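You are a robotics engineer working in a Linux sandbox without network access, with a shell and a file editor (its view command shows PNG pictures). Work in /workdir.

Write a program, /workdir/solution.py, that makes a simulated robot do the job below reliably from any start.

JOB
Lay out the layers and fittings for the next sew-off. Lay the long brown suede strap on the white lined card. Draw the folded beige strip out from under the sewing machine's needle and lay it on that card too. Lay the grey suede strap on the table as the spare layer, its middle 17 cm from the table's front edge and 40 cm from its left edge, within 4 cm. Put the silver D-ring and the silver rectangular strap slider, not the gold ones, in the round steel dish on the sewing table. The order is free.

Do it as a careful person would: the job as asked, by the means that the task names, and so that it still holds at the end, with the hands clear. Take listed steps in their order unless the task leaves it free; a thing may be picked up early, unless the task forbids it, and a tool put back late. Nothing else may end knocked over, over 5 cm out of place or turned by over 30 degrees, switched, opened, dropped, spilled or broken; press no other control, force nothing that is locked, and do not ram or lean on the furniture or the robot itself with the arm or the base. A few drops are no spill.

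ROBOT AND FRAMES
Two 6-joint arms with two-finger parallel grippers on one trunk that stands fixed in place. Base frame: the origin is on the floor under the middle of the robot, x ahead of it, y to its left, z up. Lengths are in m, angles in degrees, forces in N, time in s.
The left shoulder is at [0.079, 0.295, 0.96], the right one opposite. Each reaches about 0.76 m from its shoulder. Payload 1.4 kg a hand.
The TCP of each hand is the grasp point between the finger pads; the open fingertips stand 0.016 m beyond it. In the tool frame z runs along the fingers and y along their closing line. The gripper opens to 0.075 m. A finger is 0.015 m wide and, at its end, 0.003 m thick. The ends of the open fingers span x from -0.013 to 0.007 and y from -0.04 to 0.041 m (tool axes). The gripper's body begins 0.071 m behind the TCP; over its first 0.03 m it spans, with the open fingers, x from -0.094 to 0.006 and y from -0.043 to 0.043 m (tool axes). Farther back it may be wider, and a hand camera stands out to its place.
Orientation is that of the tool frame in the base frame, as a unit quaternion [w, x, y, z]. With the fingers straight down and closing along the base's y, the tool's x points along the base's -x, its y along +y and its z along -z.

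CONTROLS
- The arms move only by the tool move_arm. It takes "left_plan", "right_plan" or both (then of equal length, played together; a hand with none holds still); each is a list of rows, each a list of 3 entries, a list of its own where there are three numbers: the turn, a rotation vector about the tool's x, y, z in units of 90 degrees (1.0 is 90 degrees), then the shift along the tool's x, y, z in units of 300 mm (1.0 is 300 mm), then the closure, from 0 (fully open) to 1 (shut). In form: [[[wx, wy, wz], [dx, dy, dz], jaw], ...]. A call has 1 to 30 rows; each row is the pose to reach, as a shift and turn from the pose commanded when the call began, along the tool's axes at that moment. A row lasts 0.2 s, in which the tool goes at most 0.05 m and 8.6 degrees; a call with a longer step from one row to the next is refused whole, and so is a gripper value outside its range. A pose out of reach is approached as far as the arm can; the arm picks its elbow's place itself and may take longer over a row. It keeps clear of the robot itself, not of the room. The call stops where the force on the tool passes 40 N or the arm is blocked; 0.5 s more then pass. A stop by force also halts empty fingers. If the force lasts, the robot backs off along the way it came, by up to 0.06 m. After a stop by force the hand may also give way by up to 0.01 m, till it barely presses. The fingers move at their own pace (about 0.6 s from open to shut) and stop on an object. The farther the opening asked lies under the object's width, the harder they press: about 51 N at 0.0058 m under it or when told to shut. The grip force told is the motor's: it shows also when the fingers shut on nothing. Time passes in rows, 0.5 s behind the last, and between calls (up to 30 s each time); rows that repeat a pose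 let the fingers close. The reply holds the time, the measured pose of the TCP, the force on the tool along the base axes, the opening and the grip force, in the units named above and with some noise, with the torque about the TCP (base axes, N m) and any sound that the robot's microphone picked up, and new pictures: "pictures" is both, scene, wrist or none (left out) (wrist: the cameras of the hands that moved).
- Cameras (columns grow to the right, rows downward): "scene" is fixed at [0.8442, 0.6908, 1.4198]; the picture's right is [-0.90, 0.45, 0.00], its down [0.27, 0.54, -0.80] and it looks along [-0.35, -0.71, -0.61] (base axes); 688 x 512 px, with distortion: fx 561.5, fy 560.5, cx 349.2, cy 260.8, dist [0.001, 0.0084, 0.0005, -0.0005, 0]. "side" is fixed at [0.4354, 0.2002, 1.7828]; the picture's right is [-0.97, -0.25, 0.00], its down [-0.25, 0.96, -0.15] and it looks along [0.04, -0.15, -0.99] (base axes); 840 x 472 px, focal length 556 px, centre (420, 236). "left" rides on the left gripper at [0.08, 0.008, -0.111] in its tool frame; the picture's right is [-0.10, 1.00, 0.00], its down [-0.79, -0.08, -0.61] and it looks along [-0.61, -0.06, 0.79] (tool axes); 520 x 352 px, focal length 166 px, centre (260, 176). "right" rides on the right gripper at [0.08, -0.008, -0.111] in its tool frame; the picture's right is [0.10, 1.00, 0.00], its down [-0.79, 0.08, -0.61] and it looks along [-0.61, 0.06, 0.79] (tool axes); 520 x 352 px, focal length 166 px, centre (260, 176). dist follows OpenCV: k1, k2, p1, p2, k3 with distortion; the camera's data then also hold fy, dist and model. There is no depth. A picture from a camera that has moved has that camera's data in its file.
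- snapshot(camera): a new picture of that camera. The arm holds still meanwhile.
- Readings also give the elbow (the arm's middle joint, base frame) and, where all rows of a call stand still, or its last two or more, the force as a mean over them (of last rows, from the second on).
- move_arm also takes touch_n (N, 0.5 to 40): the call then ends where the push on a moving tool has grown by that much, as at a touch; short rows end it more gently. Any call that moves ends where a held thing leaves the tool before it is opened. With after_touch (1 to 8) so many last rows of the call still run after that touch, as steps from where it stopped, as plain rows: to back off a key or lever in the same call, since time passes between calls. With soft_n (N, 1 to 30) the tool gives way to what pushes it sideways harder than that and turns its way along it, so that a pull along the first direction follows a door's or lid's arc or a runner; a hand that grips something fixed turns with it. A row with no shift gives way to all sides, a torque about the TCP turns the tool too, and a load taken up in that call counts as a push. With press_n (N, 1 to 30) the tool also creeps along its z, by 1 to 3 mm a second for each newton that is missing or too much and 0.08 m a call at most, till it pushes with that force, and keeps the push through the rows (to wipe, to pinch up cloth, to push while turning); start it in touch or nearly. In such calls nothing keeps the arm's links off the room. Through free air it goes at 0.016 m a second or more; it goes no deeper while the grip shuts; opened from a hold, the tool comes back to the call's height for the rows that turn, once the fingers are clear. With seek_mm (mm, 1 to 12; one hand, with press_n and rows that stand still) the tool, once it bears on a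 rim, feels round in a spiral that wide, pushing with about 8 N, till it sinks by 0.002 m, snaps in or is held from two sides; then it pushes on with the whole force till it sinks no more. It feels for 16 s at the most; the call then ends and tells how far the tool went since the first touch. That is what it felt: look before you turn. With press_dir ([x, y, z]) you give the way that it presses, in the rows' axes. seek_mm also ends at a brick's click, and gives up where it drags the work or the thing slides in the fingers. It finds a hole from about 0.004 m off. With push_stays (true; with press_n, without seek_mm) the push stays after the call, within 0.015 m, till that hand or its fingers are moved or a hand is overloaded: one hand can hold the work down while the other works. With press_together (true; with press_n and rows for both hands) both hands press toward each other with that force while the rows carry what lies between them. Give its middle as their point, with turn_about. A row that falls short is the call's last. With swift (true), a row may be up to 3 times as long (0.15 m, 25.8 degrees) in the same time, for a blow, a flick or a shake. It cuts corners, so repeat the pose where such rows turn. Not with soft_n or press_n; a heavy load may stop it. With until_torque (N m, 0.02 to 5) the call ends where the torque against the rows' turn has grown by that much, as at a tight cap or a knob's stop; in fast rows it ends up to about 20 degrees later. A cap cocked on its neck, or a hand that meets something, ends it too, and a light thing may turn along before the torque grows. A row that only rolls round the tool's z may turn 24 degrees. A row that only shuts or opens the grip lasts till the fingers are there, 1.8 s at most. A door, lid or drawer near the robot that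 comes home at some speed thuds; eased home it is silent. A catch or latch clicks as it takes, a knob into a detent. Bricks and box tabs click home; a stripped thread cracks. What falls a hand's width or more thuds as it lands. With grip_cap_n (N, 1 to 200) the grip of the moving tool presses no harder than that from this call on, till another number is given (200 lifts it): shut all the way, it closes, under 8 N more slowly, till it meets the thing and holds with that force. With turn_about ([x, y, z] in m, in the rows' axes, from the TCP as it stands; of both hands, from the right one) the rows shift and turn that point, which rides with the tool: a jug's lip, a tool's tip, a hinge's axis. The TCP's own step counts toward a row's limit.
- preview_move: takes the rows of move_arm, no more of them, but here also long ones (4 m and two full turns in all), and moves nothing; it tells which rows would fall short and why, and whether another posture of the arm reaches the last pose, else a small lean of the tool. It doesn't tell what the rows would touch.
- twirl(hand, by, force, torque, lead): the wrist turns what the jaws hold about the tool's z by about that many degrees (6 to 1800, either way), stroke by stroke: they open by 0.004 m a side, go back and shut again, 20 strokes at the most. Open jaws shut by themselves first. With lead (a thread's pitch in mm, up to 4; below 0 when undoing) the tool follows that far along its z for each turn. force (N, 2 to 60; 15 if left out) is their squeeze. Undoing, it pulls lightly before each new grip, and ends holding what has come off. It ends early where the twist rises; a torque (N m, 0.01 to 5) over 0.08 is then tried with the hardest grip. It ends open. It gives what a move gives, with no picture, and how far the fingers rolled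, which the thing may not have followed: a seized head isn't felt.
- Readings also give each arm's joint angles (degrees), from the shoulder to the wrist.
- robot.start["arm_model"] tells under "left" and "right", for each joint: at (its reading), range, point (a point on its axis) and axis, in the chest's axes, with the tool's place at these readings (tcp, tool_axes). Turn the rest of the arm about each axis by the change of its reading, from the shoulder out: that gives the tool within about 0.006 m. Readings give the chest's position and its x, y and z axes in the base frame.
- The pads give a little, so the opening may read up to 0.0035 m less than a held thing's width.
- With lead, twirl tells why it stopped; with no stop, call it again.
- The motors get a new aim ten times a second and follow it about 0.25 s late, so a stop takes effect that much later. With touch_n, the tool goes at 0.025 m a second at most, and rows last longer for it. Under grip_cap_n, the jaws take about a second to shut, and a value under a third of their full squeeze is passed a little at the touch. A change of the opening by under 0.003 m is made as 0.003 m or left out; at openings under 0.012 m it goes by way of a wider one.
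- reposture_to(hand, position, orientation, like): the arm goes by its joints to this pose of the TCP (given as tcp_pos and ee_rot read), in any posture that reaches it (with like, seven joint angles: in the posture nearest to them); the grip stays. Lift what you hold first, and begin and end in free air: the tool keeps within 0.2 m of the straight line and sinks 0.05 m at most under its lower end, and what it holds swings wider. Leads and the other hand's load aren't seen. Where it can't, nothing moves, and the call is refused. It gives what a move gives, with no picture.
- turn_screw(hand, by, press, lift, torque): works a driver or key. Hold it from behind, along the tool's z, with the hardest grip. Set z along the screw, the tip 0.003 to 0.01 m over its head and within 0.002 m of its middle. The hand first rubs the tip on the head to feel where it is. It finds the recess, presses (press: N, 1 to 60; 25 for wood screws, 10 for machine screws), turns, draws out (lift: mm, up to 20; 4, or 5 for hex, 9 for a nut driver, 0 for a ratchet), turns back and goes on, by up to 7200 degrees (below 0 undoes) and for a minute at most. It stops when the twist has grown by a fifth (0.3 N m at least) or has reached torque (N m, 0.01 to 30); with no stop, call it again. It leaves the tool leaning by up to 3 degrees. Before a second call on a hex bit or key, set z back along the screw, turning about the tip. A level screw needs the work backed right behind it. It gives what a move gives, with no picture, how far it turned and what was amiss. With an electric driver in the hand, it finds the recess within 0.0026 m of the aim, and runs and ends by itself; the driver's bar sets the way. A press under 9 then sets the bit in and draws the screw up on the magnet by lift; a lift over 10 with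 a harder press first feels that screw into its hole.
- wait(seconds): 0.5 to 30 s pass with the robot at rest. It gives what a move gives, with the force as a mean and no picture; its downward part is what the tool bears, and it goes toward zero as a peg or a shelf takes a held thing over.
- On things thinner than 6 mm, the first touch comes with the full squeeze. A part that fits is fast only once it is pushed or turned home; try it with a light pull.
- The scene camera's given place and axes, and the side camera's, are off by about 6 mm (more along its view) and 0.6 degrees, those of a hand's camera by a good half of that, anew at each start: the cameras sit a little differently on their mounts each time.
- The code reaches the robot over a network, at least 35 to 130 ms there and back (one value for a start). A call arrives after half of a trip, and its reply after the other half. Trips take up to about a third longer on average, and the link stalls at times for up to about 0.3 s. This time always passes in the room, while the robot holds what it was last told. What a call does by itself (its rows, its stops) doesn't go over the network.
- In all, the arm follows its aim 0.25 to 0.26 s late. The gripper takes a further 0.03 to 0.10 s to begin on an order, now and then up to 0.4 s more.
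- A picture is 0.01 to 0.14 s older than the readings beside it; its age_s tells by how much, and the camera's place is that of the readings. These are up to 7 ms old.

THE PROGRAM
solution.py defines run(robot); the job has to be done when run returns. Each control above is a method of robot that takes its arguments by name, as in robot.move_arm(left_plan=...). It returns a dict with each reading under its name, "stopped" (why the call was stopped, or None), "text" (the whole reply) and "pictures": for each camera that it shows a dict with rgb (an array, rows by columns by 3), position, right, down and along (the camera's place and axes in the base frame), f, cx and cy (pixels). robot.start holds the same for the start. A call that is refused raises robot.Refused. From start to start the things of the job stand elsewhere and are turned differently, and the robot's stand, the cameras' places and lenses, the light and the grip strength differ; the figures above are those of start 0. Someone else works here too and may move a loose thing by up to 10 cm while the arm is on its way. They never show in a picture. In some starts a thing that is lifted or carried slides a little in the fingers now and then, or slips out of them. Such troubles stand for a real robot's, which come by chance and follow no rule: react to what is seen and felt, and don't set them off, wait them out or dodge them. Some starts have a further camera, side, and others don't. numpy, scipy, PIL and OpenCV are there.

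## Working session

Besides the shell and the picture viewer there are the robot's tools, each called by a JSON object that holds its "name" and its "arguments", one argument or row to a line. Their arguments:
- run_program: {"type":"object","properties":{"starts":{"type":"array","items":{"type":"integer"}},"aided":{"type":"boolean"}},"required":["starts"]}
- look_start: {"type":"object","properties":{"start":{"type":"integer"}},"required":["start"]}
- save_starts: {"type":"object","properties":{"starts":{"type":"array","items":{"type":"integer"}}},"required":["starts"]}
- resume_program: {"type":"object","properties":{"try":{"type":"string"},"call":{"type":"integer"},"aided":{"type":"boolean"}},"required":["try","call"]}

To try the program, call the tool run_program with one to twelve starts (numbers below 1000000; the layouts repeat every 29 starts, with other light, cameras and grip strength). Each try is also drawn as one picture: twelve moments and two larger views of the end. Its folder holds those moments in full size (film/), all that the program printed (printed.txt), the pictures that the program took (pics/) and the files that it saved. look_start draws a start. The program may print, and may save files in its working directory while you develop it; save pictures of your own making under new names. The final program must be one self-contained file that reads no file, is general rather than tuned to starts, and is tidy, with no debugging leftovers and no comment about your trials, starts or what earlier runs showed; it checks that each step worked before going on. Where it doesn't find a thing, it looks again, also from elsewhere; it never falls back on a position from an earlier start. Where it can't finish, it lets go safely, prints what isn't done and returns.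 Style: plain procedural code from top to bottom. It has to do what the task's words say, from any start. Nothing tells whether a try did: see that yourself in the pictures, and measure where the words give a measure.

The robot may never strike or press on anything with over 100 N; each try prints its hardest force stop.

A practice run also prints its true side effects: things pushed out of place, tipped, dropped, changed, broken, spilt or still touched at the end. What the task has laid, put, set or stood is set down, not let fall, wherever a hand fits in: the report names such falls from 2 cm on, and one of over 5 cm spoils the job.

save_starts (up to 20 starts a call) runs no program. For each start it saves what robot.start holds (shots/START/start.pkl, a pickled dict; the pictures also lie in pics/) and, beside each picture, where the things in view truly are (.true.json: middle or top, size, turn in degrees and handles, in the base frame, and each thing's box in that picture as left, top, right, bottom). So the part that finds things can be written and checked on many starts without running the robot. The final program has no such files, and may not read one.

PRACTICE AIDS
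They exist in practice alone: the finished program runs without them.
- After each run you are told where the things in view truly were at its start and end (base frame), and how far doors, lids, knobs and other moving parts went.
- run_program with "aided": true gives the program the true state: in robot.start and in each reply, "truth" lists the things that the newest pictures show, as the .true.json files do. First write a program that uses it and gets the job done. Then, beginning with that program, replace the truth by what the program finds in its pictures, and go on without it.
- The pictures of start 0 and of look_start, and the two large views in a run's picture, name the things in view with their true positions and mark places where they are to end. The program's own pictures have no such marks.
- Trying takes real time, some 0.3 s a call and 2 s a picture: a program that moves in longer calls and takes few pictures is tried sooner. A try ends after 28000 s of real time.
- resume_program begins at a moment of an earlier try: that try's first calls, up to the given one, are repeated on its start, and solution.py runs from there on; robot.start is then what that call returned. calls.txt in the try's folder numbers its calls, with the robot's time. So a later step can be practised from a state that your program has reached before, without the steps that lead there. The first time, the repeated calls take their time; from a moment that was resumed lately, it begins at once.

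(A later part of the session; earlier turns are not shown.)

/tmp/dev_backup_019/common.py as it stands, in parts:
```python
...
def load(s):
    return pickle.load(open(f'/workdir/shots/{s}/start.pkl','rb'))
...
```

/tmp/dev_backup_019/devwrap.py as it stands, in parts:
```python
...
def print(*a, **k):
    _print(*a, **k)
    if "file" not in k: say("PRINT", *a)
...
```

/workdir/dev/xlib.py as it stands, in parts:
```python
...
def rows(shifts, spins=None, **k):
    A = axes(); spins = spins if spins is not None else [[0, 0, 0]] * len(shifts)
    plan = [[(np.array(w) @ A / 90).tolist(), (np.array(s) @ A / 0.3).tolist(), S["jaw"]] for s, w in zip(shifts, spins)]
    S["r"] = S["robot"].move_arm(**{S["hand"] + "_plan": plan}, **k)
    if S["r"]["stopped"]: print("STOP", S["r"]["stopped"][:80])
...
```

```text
truly, at the start (base frame, m): suede strap middle [0.55, 0.21, 0.761], its own corners [[0.474, 0.227, 0.763], [0.477, 0.182, 0.761], [0.626, 0.193, 0.761], [0.623, 0.238, 0.763]], 100% lying open; job card middle [0.621, 0.034, 0.76], turned -164.0 degrees; folded suede strip middle [0.802, -0.05, 0.83], its own corners [[0.857, -0.031, 0.859], [0.857, -0.069, 0.859], [0.855, -0.069, 0.861], [0.855, -0.032, 0.861]], 45% lying open; suede strap middle [0.531, 0.399, 0.761], its own corners [[0.458, 0.427, 0.763], [0.454, 0.382, 0.761], [0.603, 0.37, 0.761], [0.607, 0.415, 0.763]], 100% lying open; sewing table front top [0.51, -0.15, 0.76], turned -90.0 degrees; D-ring middle [0.41, -0.103, 0.762], turned -141.0 degrees; fittings dish middle [0.506, -0.243, 0.781], turned -89.0 degrees; strap slider middle [0.486, 0.089, 0.762], turned 118.0 degrees; zigzag slider middle [0.751, -0.15, 1.001], slid to 0.0 (shut 0.0, open 0.036)
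truly, at the end (base frame, m): suede strap middle [0.604, 0.005, 0.767], its own corners [[0.527, 0.012, 0.768], [0.535, -0.032, 0.766], [0.681, -0.002, 0.761], [0.672, 0.042, 0.764]], 100% lying open; job card middle [0.621, 0.034, 0.76], turned -164.0 degrees; folded suede strip middle [0.606, 0.041, 0.774], its own corners [[0.661, 0.072, 0.792], [0.666, 0.036, 0.801], [0.665, 0.037, 0.801], [0.659, 0.073, 0.791]], 46% lying open; suede strap middle [0.548, 0.211, 0.765], its own corners [[0.474, 0.235, 0.762], [0.473, 0.19, 0.761], [0.622, 0.187, 0.769], [0.623, 0.232, 0.769]], 100% lying open; sewing table front top [0.51, -0.15, 0.76], turned -90.0 degrees; D-ring middle [0.606, -0.236, 0.776], turned -120.0 degrees; fittings dish middle [0.599, -0.258, 0.781], turned -90.0 degrees; strap slider middle [0.602, -0.278, 0.776], turned 130.0 degrees
truly, parts that move: zigzag slider slides from 0 (shut) to 36 (open) mm: 0 at the start, 0 to 0 on the way, 0 at the end; leather clip jaw turns from 0 (shut) to 28 (open) degrees: -0 at the start, -0 to -0 on the way, -0 at the end; slide plate slides from 0 (shut) to 50 (open) mm: 0 at the start, 0 to 0 on the way, 0 at the end; leather clip jaw turns from 0 (shut) to 28 (open) degrees: -0 at the start, -0 to -0 on the way, -0 at the end; leather clip jaw turns from 0 (shut) to 28 (open) degrees: -0 at the start, -0 to -0 on the way, -0 at the end; thread tension dial turns from 0 (shut) to 240 (open) degrees: -0 at the start, -0 to -0 on the way, 0 at the end; presser foot thumb screw turns from 0 (shut) to 90 (open) degrees: 0 at the start, 0 to 0 on the way, 0 at the end; presser foot slides from 0 (shut) to 12 (open) mm: 11.4 at the start, 11.4 to 11.7 on the way, 11.7 at the end
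All is laid out.

start 380: the program ran to its end; ended at 378 s after 230 calls; force stops 0; side effects: none; picture: runs/063_start380/film.png
truly, at the start (base frame, m): suede strap middle [0.45, 0.21, 0.761], its own corners [[0.374, 0.227, 0.763], [0.377, 0.182, 0.761], [0.526, 0.193, 0.761], [0.523, 0.238, 0.763]], 100% lying open; job card middle [0.425, -0.006, 0.76], turned -53.0 degrees; folded suede strip middle [0.702, -0.05, 0.83], its own corners [[0.757, -0.031, 0.859], [0.757, -0.069, 0.859], [0.755, -0.069, 0.861], [0.755, -0.032, 0.861]], 45% lying open; suede strap middle [0.431, 0.399, 0.761], its own corners [[0.358, 0.427, 0.763], [0.354, 0.382, 0.761], [0.503, 0.37, 0.761], [0.507, 0.415, 0.763]], 100% lying open; sewing table front top [0.41, -0.15, 0.76], turned -90.0 degrees; D-ring middle [0.344, -0.162, 0.762], turned -164.0 degrees; fittings dish middle [0.488, -0.346, 0.781], turned 83.0 degrees; strap slider middle [0.429, -0.225, 0.762], turned -70.0 degrees; zigzag slider middle [0.651, -0.15, 1.001], slid to 0.0 (shut 0.0, open 0.036); thread tension dial middle [0.66, -0.088, 0.926], turned to -0.0 degrees (shut 0.0, open 240.0); stitch length dial middle [0.652, -0.272, 0.972], turned to 200.0 degrees (shut 0.0, open 250.0); reverse button middle [0.655, -0.272, 0.917], slid to -0.0 (shut 0.0, open 0.007); drop feed knob middle [0.643, -0.255, 0.832], turned to 0.0 degrees (shut 0.0, open 90.0); power switch middle [0.655, -0.282, 0.882], slid to 0.02 (shut 0.0, open 0.02); bobbin winder latch middle [0.679, -0.274, 1.051], slid to 0.0 (shut 0.0, open 0.008); sewing machine middle [0.705, -0.154, 0.925], turned -90.0 degrees
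truly, at the end (base frame, m): suede strap middle [0.409, -0.014, 0.767], its own corners [[0.387, 0.061, 0.762], [0.35, 0.036, 0.761], [0.432, -0.088, 0.767], [0.469, -0.063, 0.769]], 100% lying open; job card middle [0.425, -0.006, 0.76], turned -53.0 degrees; folded suede strip middle [0.438, 0.001, 0.772], its own corners [[0.393, 0.038, 0.801], [0.423, 0.06, 0.795], [0.424, 0.059, 0.796], [0.394, 0.037, 0.802]], 45% lying open; suede strap middle [0.447, 0.211, 0.765], its own corners [[0.373, 0.233, 0.763], [0.373, 0.189, 0.763], [0.522, 0.187, 0.767], [0.522, 0.232, 0.766]], 100% lying open; sewing table front top [0.41, -0.15, 0.76], turned -90.0 degrees; D-ring middle [0.49, -0.325, 0.776], turned -168.0 degrees; fittings dish middle [0.488, -0.346, 0.781], turned 83.0 degrees; strap slider middle [0.485, -0.366, 0.776], turned -71.0 degrees; stitch length dial middle [0.652, -0.272, 0.972], turned to 200.0 degrees (shut 0.0, open 250.0); reverse button middle [0.655, -0.272, 0.917], slid to -0.0 (shut 0.0, open 0.007); suede brush middle [0.6, -0.65, 0.776], turned -10.0 degrees; speed pedal middle [0.658, -0.51, 0.793], turned to -0.0 degrees (shut 0.0, open 10.0); hand wheel middle [0.7, -0.343, 0.99], turned to -0.1 degrees (shut 0.0, open 360.0); power switch middle [0.655, -0.282, 0.882], slid to 0.02 (shut 0.0, open 0.02); bobbin winder latch middle [0.679, -0.274, 1.051], slid to 0.0 (shut 0.0, open 0.008); foot control middle [0.66, -0.51, 0.771], turned -90.0 degrees
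truly, parts that move: zigzag slider slides from 0 (shut) to 36 (open) mm: 0 at the start, 0 to 0 on the way, 0 at the end; thread tension dial turns from 0 (shut) to 240 (open) degrees: -0 at the start, -0 to -0 on the way, 0 at the end; stitch length dial turns from 0 (shut) to 250 (open) degrees: 200 at the start, 200 to 200 on the way, 200 at the end; reverse button slides from 0 (shut) to 7 (open) mm: -0 at the start, -0 to -0 on the way, -0 at the end; drop feed knob turns from 0 (shut) to 90 (open) degrees: 0 at the start, 0 to 0 on the way, 0 at the end; power switch slides from 0 (shut) to 20 (open) mm: 20 at the start, 20 to 20 on the way, 20 at the end; bobbin winder latch slides from 0 (shut) to 8 (open) mm: 0 at the start, 0 to 0 on the way, 0 at the end; hand wheel turns from 0 (shut) to 360 (open) degrees: -0 at the start, -0.1 to -0 on the way, -0.1 at the end
All is laid out.

start 381: the program ran to its end; ended at 401 s after 250 calls; force stops 0; side effects: none; picture: runs/063_start381/film.png
truly, at the start (base frame, m): suede strap middle [0.55, 0.26, 0.761], its own corners [[0.474, 0.277, 0.763], [0.477, 0.232, 0.761], [0.626, 0.243, 0.761], [0.623, 0.288, 0.763]], 100% lying open; job card middle [0.605, 0.054, 0.76], turned 111.0 degrees; folded suede strip middle [0.802, 0.0, 0.83], its own corners [[0.857, 0.019, 0.859], [0.857, -0.019, 0.859], [0.855, -0.019, 0.861], [0.855, 0.018, 0.861]], 45% lying open; suede strap middle [0.531, 0.449, 0.761], its own corners [[0.458, 0.477, 0.763], [0.454, 0.432, 0.761], [0.603, 0.42, 0.761], [0.607, 0.465, 0.763]], 100% lying open; sewing table front top [0.51, -0.1, 0.76], turned -90.0 degrees; D-ring middle [0.395, -0.188, 0.762], turned -82.0 degrees; fittings dish middle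 [0.582, -0.149, 0.781], turned -3.0 degrees; strap slider middle [0.51, -0.043, 0.762], turned 164.0 degrees
truly, at the end (base frame, m): suede strap middle [0.623, 0.057, 0.767], its own corners [[0.617, 0.134, 0.766], [0.576, 0.118, 0.763], [0.631, -0.021, 0.763], [0.672, -0.003, 0.767]], 100% lying open; job card middle [0.598, 0.05, 0.76], turned 112.0 degrees; folded suede strip middle [0.586, 0.035, 0.773], its own corners [[0.626, -0.014, 0.79], [0.591, -0.027, 0.79], [0.587, -0.025, 0.804], [0.622, -0.013, 0.803]], 48% lying open; suede strap middle [0.548, 0.263, 0.765], its own corners [[0.473, 0.284, 0.762], [0.474, 0.239, 0.761], [0.622, 0.241, 0.769], [0.622, 0.286, 0.767]], 100% lying open; sewing table front top [0.51, -0.1, 0.76], turned -90.0 degrees; D-ring middle [0.579, -0.126, 0.776], turned -73.0 degrees; fittings dish middle [0.582, -0.149, 0.781], turned -3.0 degrees; strap slider middle [0.581, -0.17, 0.776], turned 160.0 degrees
truly, parts that move: slide plate slides from 0 (shut) to 50 (open) mm: 0 at the start, 0 to 0 on the way, 0 at the end; leather clip jaw turns from 0 (shut) to 28 (open) degrees: -0 at the start, -0 to -0 on the way, -0 at the end; thread tension dial turns from 0 (shut) to 240 (open) degrees: -0 at the start, -0 to -0 on the way, 0 at the end; needle bar slides from -24 (shut) to 10 (open) mm: -0 at the start, -0 to -0 on the way, -0 at the end; presser foot thumb screw turns from 0 (shut) to 90 (open) degrees: 0 at the start, 0 to 0 on the way, 0 at the end; presser foot slides from 0 (shut) to 12 (open) mm: 11.4 at the start, 11.4 to 11.7 on the way, 11.7 at the end; zigzag slider slides from 0 (shut) to 36 (open) mm: 0 at the start, 0 to 0 on the way, 0 at the end; foot pressure knob turns from 0 (shut) to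 180 (open) degrees: 90 at the start, 90 to 90 on the way, 90 at the end
All is laid out.

start 382: the program ran to its end; ended at 370 s after 234 calls; force stops 0; side effects: none; picture: runs/063_start382/film.png
truly, at the start (base frame, m): suede strap middle [0.5, 0.16, 0.761], its own corners [[0.424, 0.177, 0.763], [0.427, 0.132, 0.761], [0.576, 0.143, 0.761], [0.573, 0.188, 0.763]], 100% lying open; job card middle [0.423, -0.004, 0.76], turned -26.0 degrees; folded suede strip middle [0.752, -0.1, 0.83], its own corners [[0.807, -0.081, 0.859], [0.807, -0.119, 0.859], [0.805, -0.119, 0.861], [0.805, -0.082, 0.861]], 45% lying open; suede strap middle [0.481, 0.349, 0.761], its own corners [[0.408, 0.377, 0.763], [0.404, 0.332, 0.761], [0.553, 0.32, 0.761], [0.557, 0.365, 0.763]], 100% lying open; sewing table front top [0.46, -0.2, 0.76], turned -90.0 degrees; D-ring middle [0.363, -0.288, 0.762], turned 147.0 degrees; fittings dish middle [0.49, -0.307, 0.781], turned -156.0 degrees; strap slider middle [0.466, -0.13, 0.762], turned 25.0 degrees; zigzag slider middle [0.701, -0.2, 1.001], slid to 0.0 (shut 0.0, open 0.036); stitch length dial middle [0.702, -0.322, 0.972], turned to 200.0 degrees (shut 0.0, open 250.0); thread tension dial middle [0.71, -0.138, 0.926], turned to -0.0 degrees (shut 0.0, open 240.0); reverse button middle [0.705, -0.322, 0.917], slid to -0.0 (shut 0.0, open 0.007); drop feed knob middle [0.693, -0.305, 0.832], turned to 0.0 degrees (shut 0.0, open 90.0); power switch middle [0.705, -0.332, 0.882], slid to 0.02 (shut 0.0, open 0.02); bobbin winder latch middle [0.729, -0.324, 1.051], slid to 0.0 (shut 0.0, open 0.008); sewing machine middle [0.755, -0.204, 0.925], turned -90.0 degrees
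truly, at the end (base frame, m): suede strap middle [0.416, -0.021, 0.767], its own corners [[0.357, 0.029, 0.763], [0.339, -0.012, 0.761], [0.477, -0.07, 0.766], [0.493, -0.028, 0.769]], 100% lying open; job card middle [0.423, -0.005, 0.76], turned -27.0 degrees; folded suede strip middle [0.428, 0.01, 0.775], its own corners [[0.491, 0.004, 0.787], [0.475, -0.029, 0.797], [0.476, -0.029, 0.8], [0.492, 0.004, 0.791]], 45% lying open; suede strap middle [0.497, 0.161, 0.764], its own corners [[0.423, 0.184, 0.762], [0.423, 0.139, 0.762], [0.572, 0.137, 0.767], [0.572, 0.182, 0.767]], 100% lying open; sewing table front top [0.46, -0.2, 0.76], turned -90.0 degrees; D-ring middle [0.556, -0.21, 0.776], turned 138.0 degrees; fittings dish middle [0.554, -0.235, 0.781], turned -156.0 degrees; strap slider middle [0.561, -0.255, 0.776], turned 30.0 degrees; stitch length dial middle [0.702, -0.322, 0.972], turned to 200.0 degrees (shut 0.0, open 250.0); reverse button middle [0.705, -0.322, 0.917], slid to -0.0 (shut 0.0, open 0.007); power switch middle [0.705, -0.332, 0.882], slid to 0.02 (shut 0.0, open 0.02)
truly, parts that move: zigzag slider slides from 0 (shut) to 36 (open) mm: 0 at the start, 0 to 0 on the way, 0 at the end; stitch length dial turns from 0 (shut) to 250 (open) degrees: 200 at the start, 200 to 200 on the way, 200 at the end; thread tension dial turns from 0 (shut) to 240 (open) degrees: -0 at the start, -0 to -0 on the way, 0 at the end; reverse button slides from 0 (shut) to 7 (open) mm: -0 at the start, -0 to -0 on the way, -0 at the end; drop feed knob turns from 0 (shut) to 90 (open) degrees: 0 at the start, 0 to 0 on the way, 0 at the end; power switch slides from 0 (shut) to 20 (open) mm: 20 at the start, 20 to 20 on the way, 20 at the end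; bobbin winder latch slides from 0 (shut) to 8 (open) mm: 0 at the start, 0 to 0 on the way, 0 at the end; leather clip jaw turns from 0 (shut) to 28 (open) degrees: -0 at the start, -0 to -0 on the way, -0 at the end
All is laid out.

start 471: the program ran to its end; ended at 380 s after 235 calls; force stops 0; side effects: none; picture: runs/063_start471/film.png
truly, at the start (base frame, m): suede strap middle [0.17, 0.467, 0.761], its own corners [[0.104, 0.425, 0.763], [0.138, 0.396, 0.761], [0.236, 0.509, 0.761], [0.201, 0.538, 0.763]], 100% lying open; job card middle [0.26, 0.304, 0.76], turned -73.0 degrees; folded suede strip middle [0.532, 0.462, 0.83], its own corners [[0.557, 0.514, 0.859], [0.584, 0.487, 0.859], [0.583, 0.485, 0.861], [0.556, 0.512, 0.861]], 45% lying open; suede strap middle [0.022, 0.587, 0.761], its own corners [[-0.049, 0.555, 0.763], [-0.02, 0.521, 0.761], [0.094, 0.618, 0.761], [0.065, 0.652, 0.763]], 100% lying open; sewing table front top [0.396, 0.184, 0.76], turned -45.0 degrees; D-ring middle [0.303, 0.142, 0.762], turned -114.0 degrees; fittings dish middle [0.468, 0.028, 0.781], turned 30.0 degrees; strap slider middle [0.398, 0.258, 0.762], turned -62.0 degrees; thread tension dial middle [0.529, 0.405, 0.926], turned to -0.0 degrees (shut 0.0, open 240.0); foot pressure knob middle [0.535, 0.466, 1.054], turned to 90.0 degrees (shut 0.0, open 180.0); needle bar middle [0.531, 0.458, 0.884], slid to -0.0 (shut -0.024, open 0.01); doubled suede offcut middle [0.346, 0.557, 0.762], its own corners [[0.344, 0.624, 0.761], [0.384, 0.612, 0.761], [0.385, 0.604, 0.762], [0.345, 0.617, 0.762]], 55% lying open; slide plate middle [0.498, 0.49, 0.821], slid to 0.0 (shut 0.0, open 0.05); presser foot middle [0.535, 0.467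, 0.863], slid to 0.0114 (shut 0.0, open 0.012); zigzag slider middle [0.566, 0.354, 1.001], slid to 0.0 (shut 0.0, open 0.036); doubled suede offcut middle [0.282, 0.6, 0.762], its own corners [[0.301, 0.658, 0.761], [0.336, 0.63, 0.761], [0.329, 0.624, 0.762], [0.294, 0.652, 0.762]], 55% lying open
truly, at the end (base frame, m): suede strap middle [0.276, 0.304, 0.768], its own corners [[0.282, 0.381, 0.761], [0.238, 0.372, 0.761], [0.272, 0.227, 0.769], [0.315, 0.237, 0.772]], 96% lying open; job card middle [0.261, 0.304, 0.76], turned -73.0 degrees; folded suede strip middle [0.243, 0.292, 0.771], its own corners [[0.273, 0.243, 0.801], [0.237, 0.233, 0.797], [0.237, 0.234, 0.797], [0.273, 0.245, 0.801]], 45% lying open; suede strap middle [0.163, 0.465, 0.767], its own corners [[0.095, 0.429, 0.762], [0.126, 0.397, 0.761], [0.232, 0.501, 0.77], [0.201, 0.533, 0.77]], 97% lying open; sewing table front top [0.396, 0.184, 0.76], turned -45.0 degrees; D-ring middle [0.449, 0.041, 0.776], turned -151.0 degrees; fittings dish middle [0.468, 0.028, 0.781], turned 31.0 degrees; strap slider middle [0.481, 0.01, 0.776], turned -30.0 degrees; foot pressure knob middle [0.535, 0.466, 1.054], turned to 90.0 degrees (shut 0.0, open 180.0); thread tension dial middle [0.529, 0.405, 0.926], turned to 0.0 degrees (shut 0.0, open 240.0); doubled suede offcut middle [0.346, 0.557, 0.762], its own corners [[0.344, 0.624, 0.761], [0.384, 0.612, 0.761], [0.385, 0.604, 0.762], [0.345, 0.617, 0.762]], 55% lying open; needle bar middle [0.531, 0.458, 0.884], slid to -0.0 (shut -0.024, open 0.01); slide plate middle [0.498, 0.49, 0.821], slid to 0.0 (shut 0.0, open 0.05); doubled suede offcut middle [0.282, 0.6, 0.762], its own corners [[0.301, 0.658, 0.761], [0.336, 0.63, 0.761], [0.329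, 0.624, 0.762], [0.294, 0.652, 0.762]], 55% lying open; presser foot middle [0.535, 0.467, 0.863], slid to 0.0117 (shut 0.0, open 0.012); presser foot lever middle [0.568, 0.498, 0.934], turned to 83.3 degrees (shut 0.0, open 85.0)
truly, parts that move: thread tension dial turns from 0 (shut) to 240 (open) degrees: -0 at the start, -0 to -0 on the way, 0 at the end; foot pressure knob turns from 0 (shut) to 180 (open) degrees: 90 at the start, 90 to 90 on the way, 90 at the end; needle bar slides from -24 (shut) to 10 (open) mm: -0 at the start, -0 to -0 on the way, -0 at the end; slide plate slides from 0 (shut) to 50 (open) mm: 0 at the start, 0 to 0 on the way, 0 at the end; presser foot slides from 0 (shut) to 12 (open) mm: 11.4 at the start, 11.4 to 11.7 on the way, 11.7 at the end; zigzag slider slides from 0 (shut) to 36 (open) mm: 0 at the start, 0 to 0 on the way, 0 at the end; presser foot thumb screw turns from 0 (shut) to 90 (open) degrees: 0 at the start, 0 to 0 on the way, 0 at the end; presser foot lever turns from 0 (shut) to 85 (open) degrees: 81.1 at the start, 81.1 to 83.3 on the way, 83.3 at the end
All is laid out.
```

```bash
cd /workdir/dev && cat > meas.py <<'E'
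import numpy as np,cv2,json,glob,sys
def report(rows,tag):
    ims=[]
    for s,(br,card,st,gr,goal,ring,dish,sl) in rows.items():
        a=np.radians(card[2]); R=np.array([[np.cos(a),np.sin(a)],[-np.sin(a),np.cos(a)]]); f=lambda p:(R@(np.array(p)-card[:2])*1000).round().astype(int)
        d=lambda p,q:int(round(np.linalg.norm(np.array(p)-q)*1000))
        print(s,'brown',f(br),'strip',f(st),'grey off',d(gr,goal),'ring',d(ring,dish),'slider',d(sl,dish))
        n=sorted(glob.glob('/workdir/runs/%s_start%d/pics/*_side.png'%(tag,s)))[-1]; im=cv2.imread(n); J=json.load(open(n[:-3]+'json'))
        for c in (card[:2],dish):
            p=np.array([*c,0.77])-J['position']; F=J['f']; z=p@J['along']; u=J['cx']+F*p@J['right']/z; v=J['cy']+F*p@J['down']/z; k=F*0.2/z/200
            t=cv2.warpAffine(im,np.array([[k,0,u-100*k],[0,k,v-100*k]]),(200,200),flags=cv2.INTER_CUBIC|cv2.WARP_INVERSE_MAP); cv2.putText(t,str(s),(3,16),0,0.55,(255,255,255),2); ims.append(t)
    while len(ims)%6: ims.append(0*ims[0])
    cv2.imwrite('/workdir/dev/out/a.png',np.vstack([np.hstack(ims[i:i+6]) for i in range(0,len(ims),6)]))
E
python3 - <<'E'
from meas import *
report({
372:((.499,.076),(.509,.089,158),(.517,.104),(.545,.209),(.55,.21),(.533,-.28),(.539,-.303),(.533,-.325)),
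373:((.565,.068),(.572,.083,-22),(.572,.095),(.497,.264),(.5,.26),(.462,-.078),(.472,-.105),(.471,-.123)),
374:((.574,.066),(.561,.056,109),(.546,.046),(.502,.209),(.5,.21),(.528,-.296),(.534,-.32),(.529,-.342)),
375:((.484,-.062),(.492,-.056,146),(.504,-.038),(.494,.217),(.5,.21),(.452,-.332),(.452,-.355),(.45,-.376)),
376:((.448,-.006),(.463,-.003,112),(.478,0),(.493,.218),(.5,.21),(.513,-.288),(.512,-.313),(.51,-.333)),
377:((.55,.071),(.551,.086,-1),(.548,.101),(.497,.217),(.5,.21),(.47,-.122),(.466,-.144),(.467,-.167)),
378:((.446,.062),(.46,.072,-52),(.469,.074),(.494,.213),(.5,.21),(.532,-.406),(.531,-.426),(.53,-.451)),
379:((.604,.005),(.621,.034,-164),(.606,.041),(.548,.211),(.55,.21),(.606,-.236),(.599,-.258),(.602,-.278)),
380:((.409,-.014),(.425,-.006,-53),(.438,.001),(.447,.211),(.45,.21),(.49,-.325),(.488,-.346),(.485,-.366)),
381:((.623,.057),(.598,.05,112),(.586,.035),(.548,.263),(.55,.26),(.579,-.126),(.582,-.149),(.581,-.17)),
382:((.416,-.021),(.423,-.005,-27),(.428,.01),(.497,.161),(.5,.16),(.556,-.21),(.554,-.235),(.561,-.255)),
471:((.276,.304),(.261,.304,-73),(.243,.292),(.163,.465),(.17,.467),(.449,.041),(.468,.028),(.481,.01))},'063')
E
```

```text
372 brown [ 4 16] strip [ -2 -17] grey off 5 ring 24 slider 23
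373 brown [ -1 -17] strip [-4 11] grey off 5 ring 29 slider 18
374 brown [  5 -16] strip [-5 17] grey off 2 ring 25 slider 23
375 brown [3 9] strip [  0 -22] grey off 9 ring 23 slider 21
376 brown [ 3 15] strip [ -3 -15] grey off 11 ring 25 slider 20
377 brown [ -1 -15] strip [-3 15] grey off 8 ring 22 slider 23
378 brown [ -1 -17] strip [4 8] grey off 7 ring 20 slider 25
379 brown [24 23] strip [ 12 -11] grey off 2 ring 23 slider 20
380 brown [ -3 -18] strip [ 2 15] grey off 3 ring 21 slider 20
381 brown [ -3 -26] strip [-9 17] grey off 4 ring 23 slider 21
382 brown [  1 -17] strip [-2 16] grey off 3 ring 25 slider 21
471 brown [ 4 14] strip [  6 -21] grey off 7 ring 23 slider 22
```

View /workdir/dev/out/a.png

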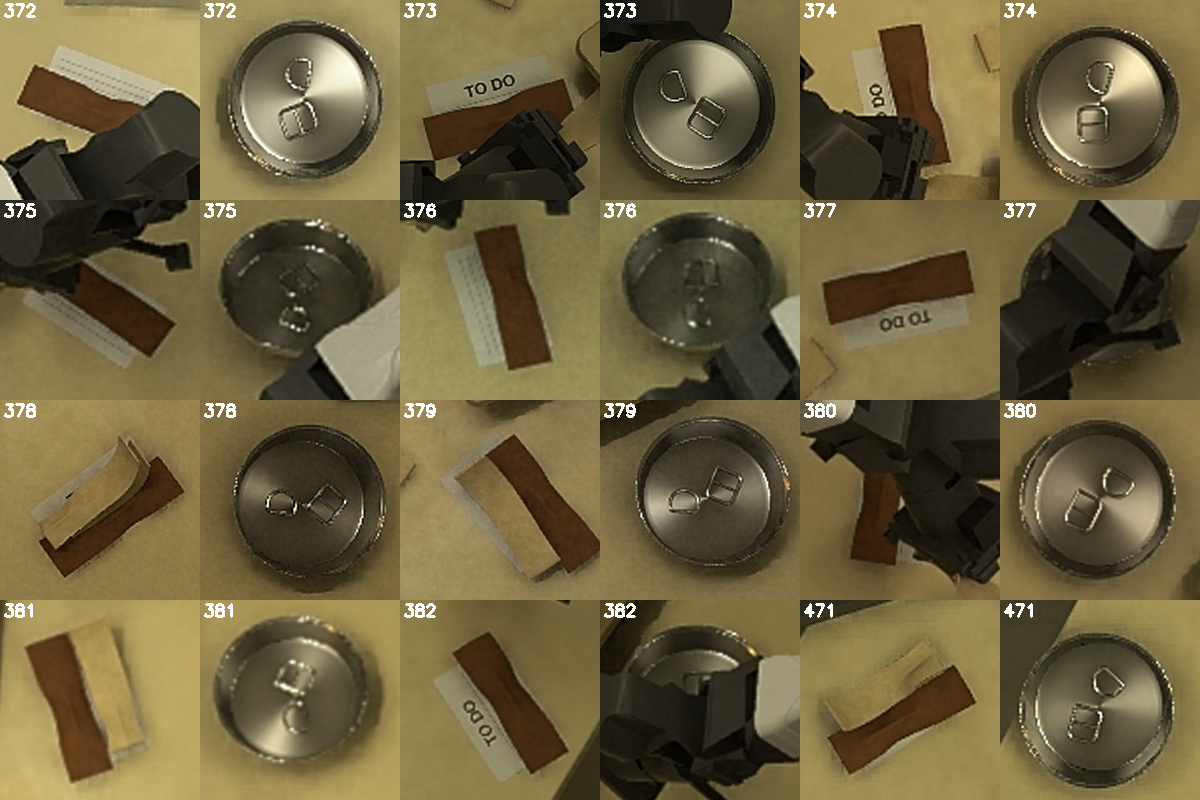

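```bash
cd /workdir && cmp solution.py dev/final_063.py && echo same && wc -l solution.py && python3 -m py_compile solution.py && grep -nE "open\(|pickle|truth|imwrite|np\.save|np\.load|import " solution.py; grep -niE "start [0-9]|trial|earlier run|debug|layout" solution.py; ls -d runs/063* ; ls runs/063_start372
```

```text
same
1478 solution.py
7:import cv2
8:import numpy as np
9:from scipy.spatial import KDTree
10:from scipy.spatial.transform import Rotation, Slerp
runs/063_start372
runs/063_start373
runs/063_start374
runs/063_start375
runs/063_start376
runs/063_start377
runs/063_start378
runs/063_start379
runs/063_start380
runs/063_start381
runs/063_start382
runs/063_start471
calls.txt
film
film.png
pics
printed.txt
solution.py
```

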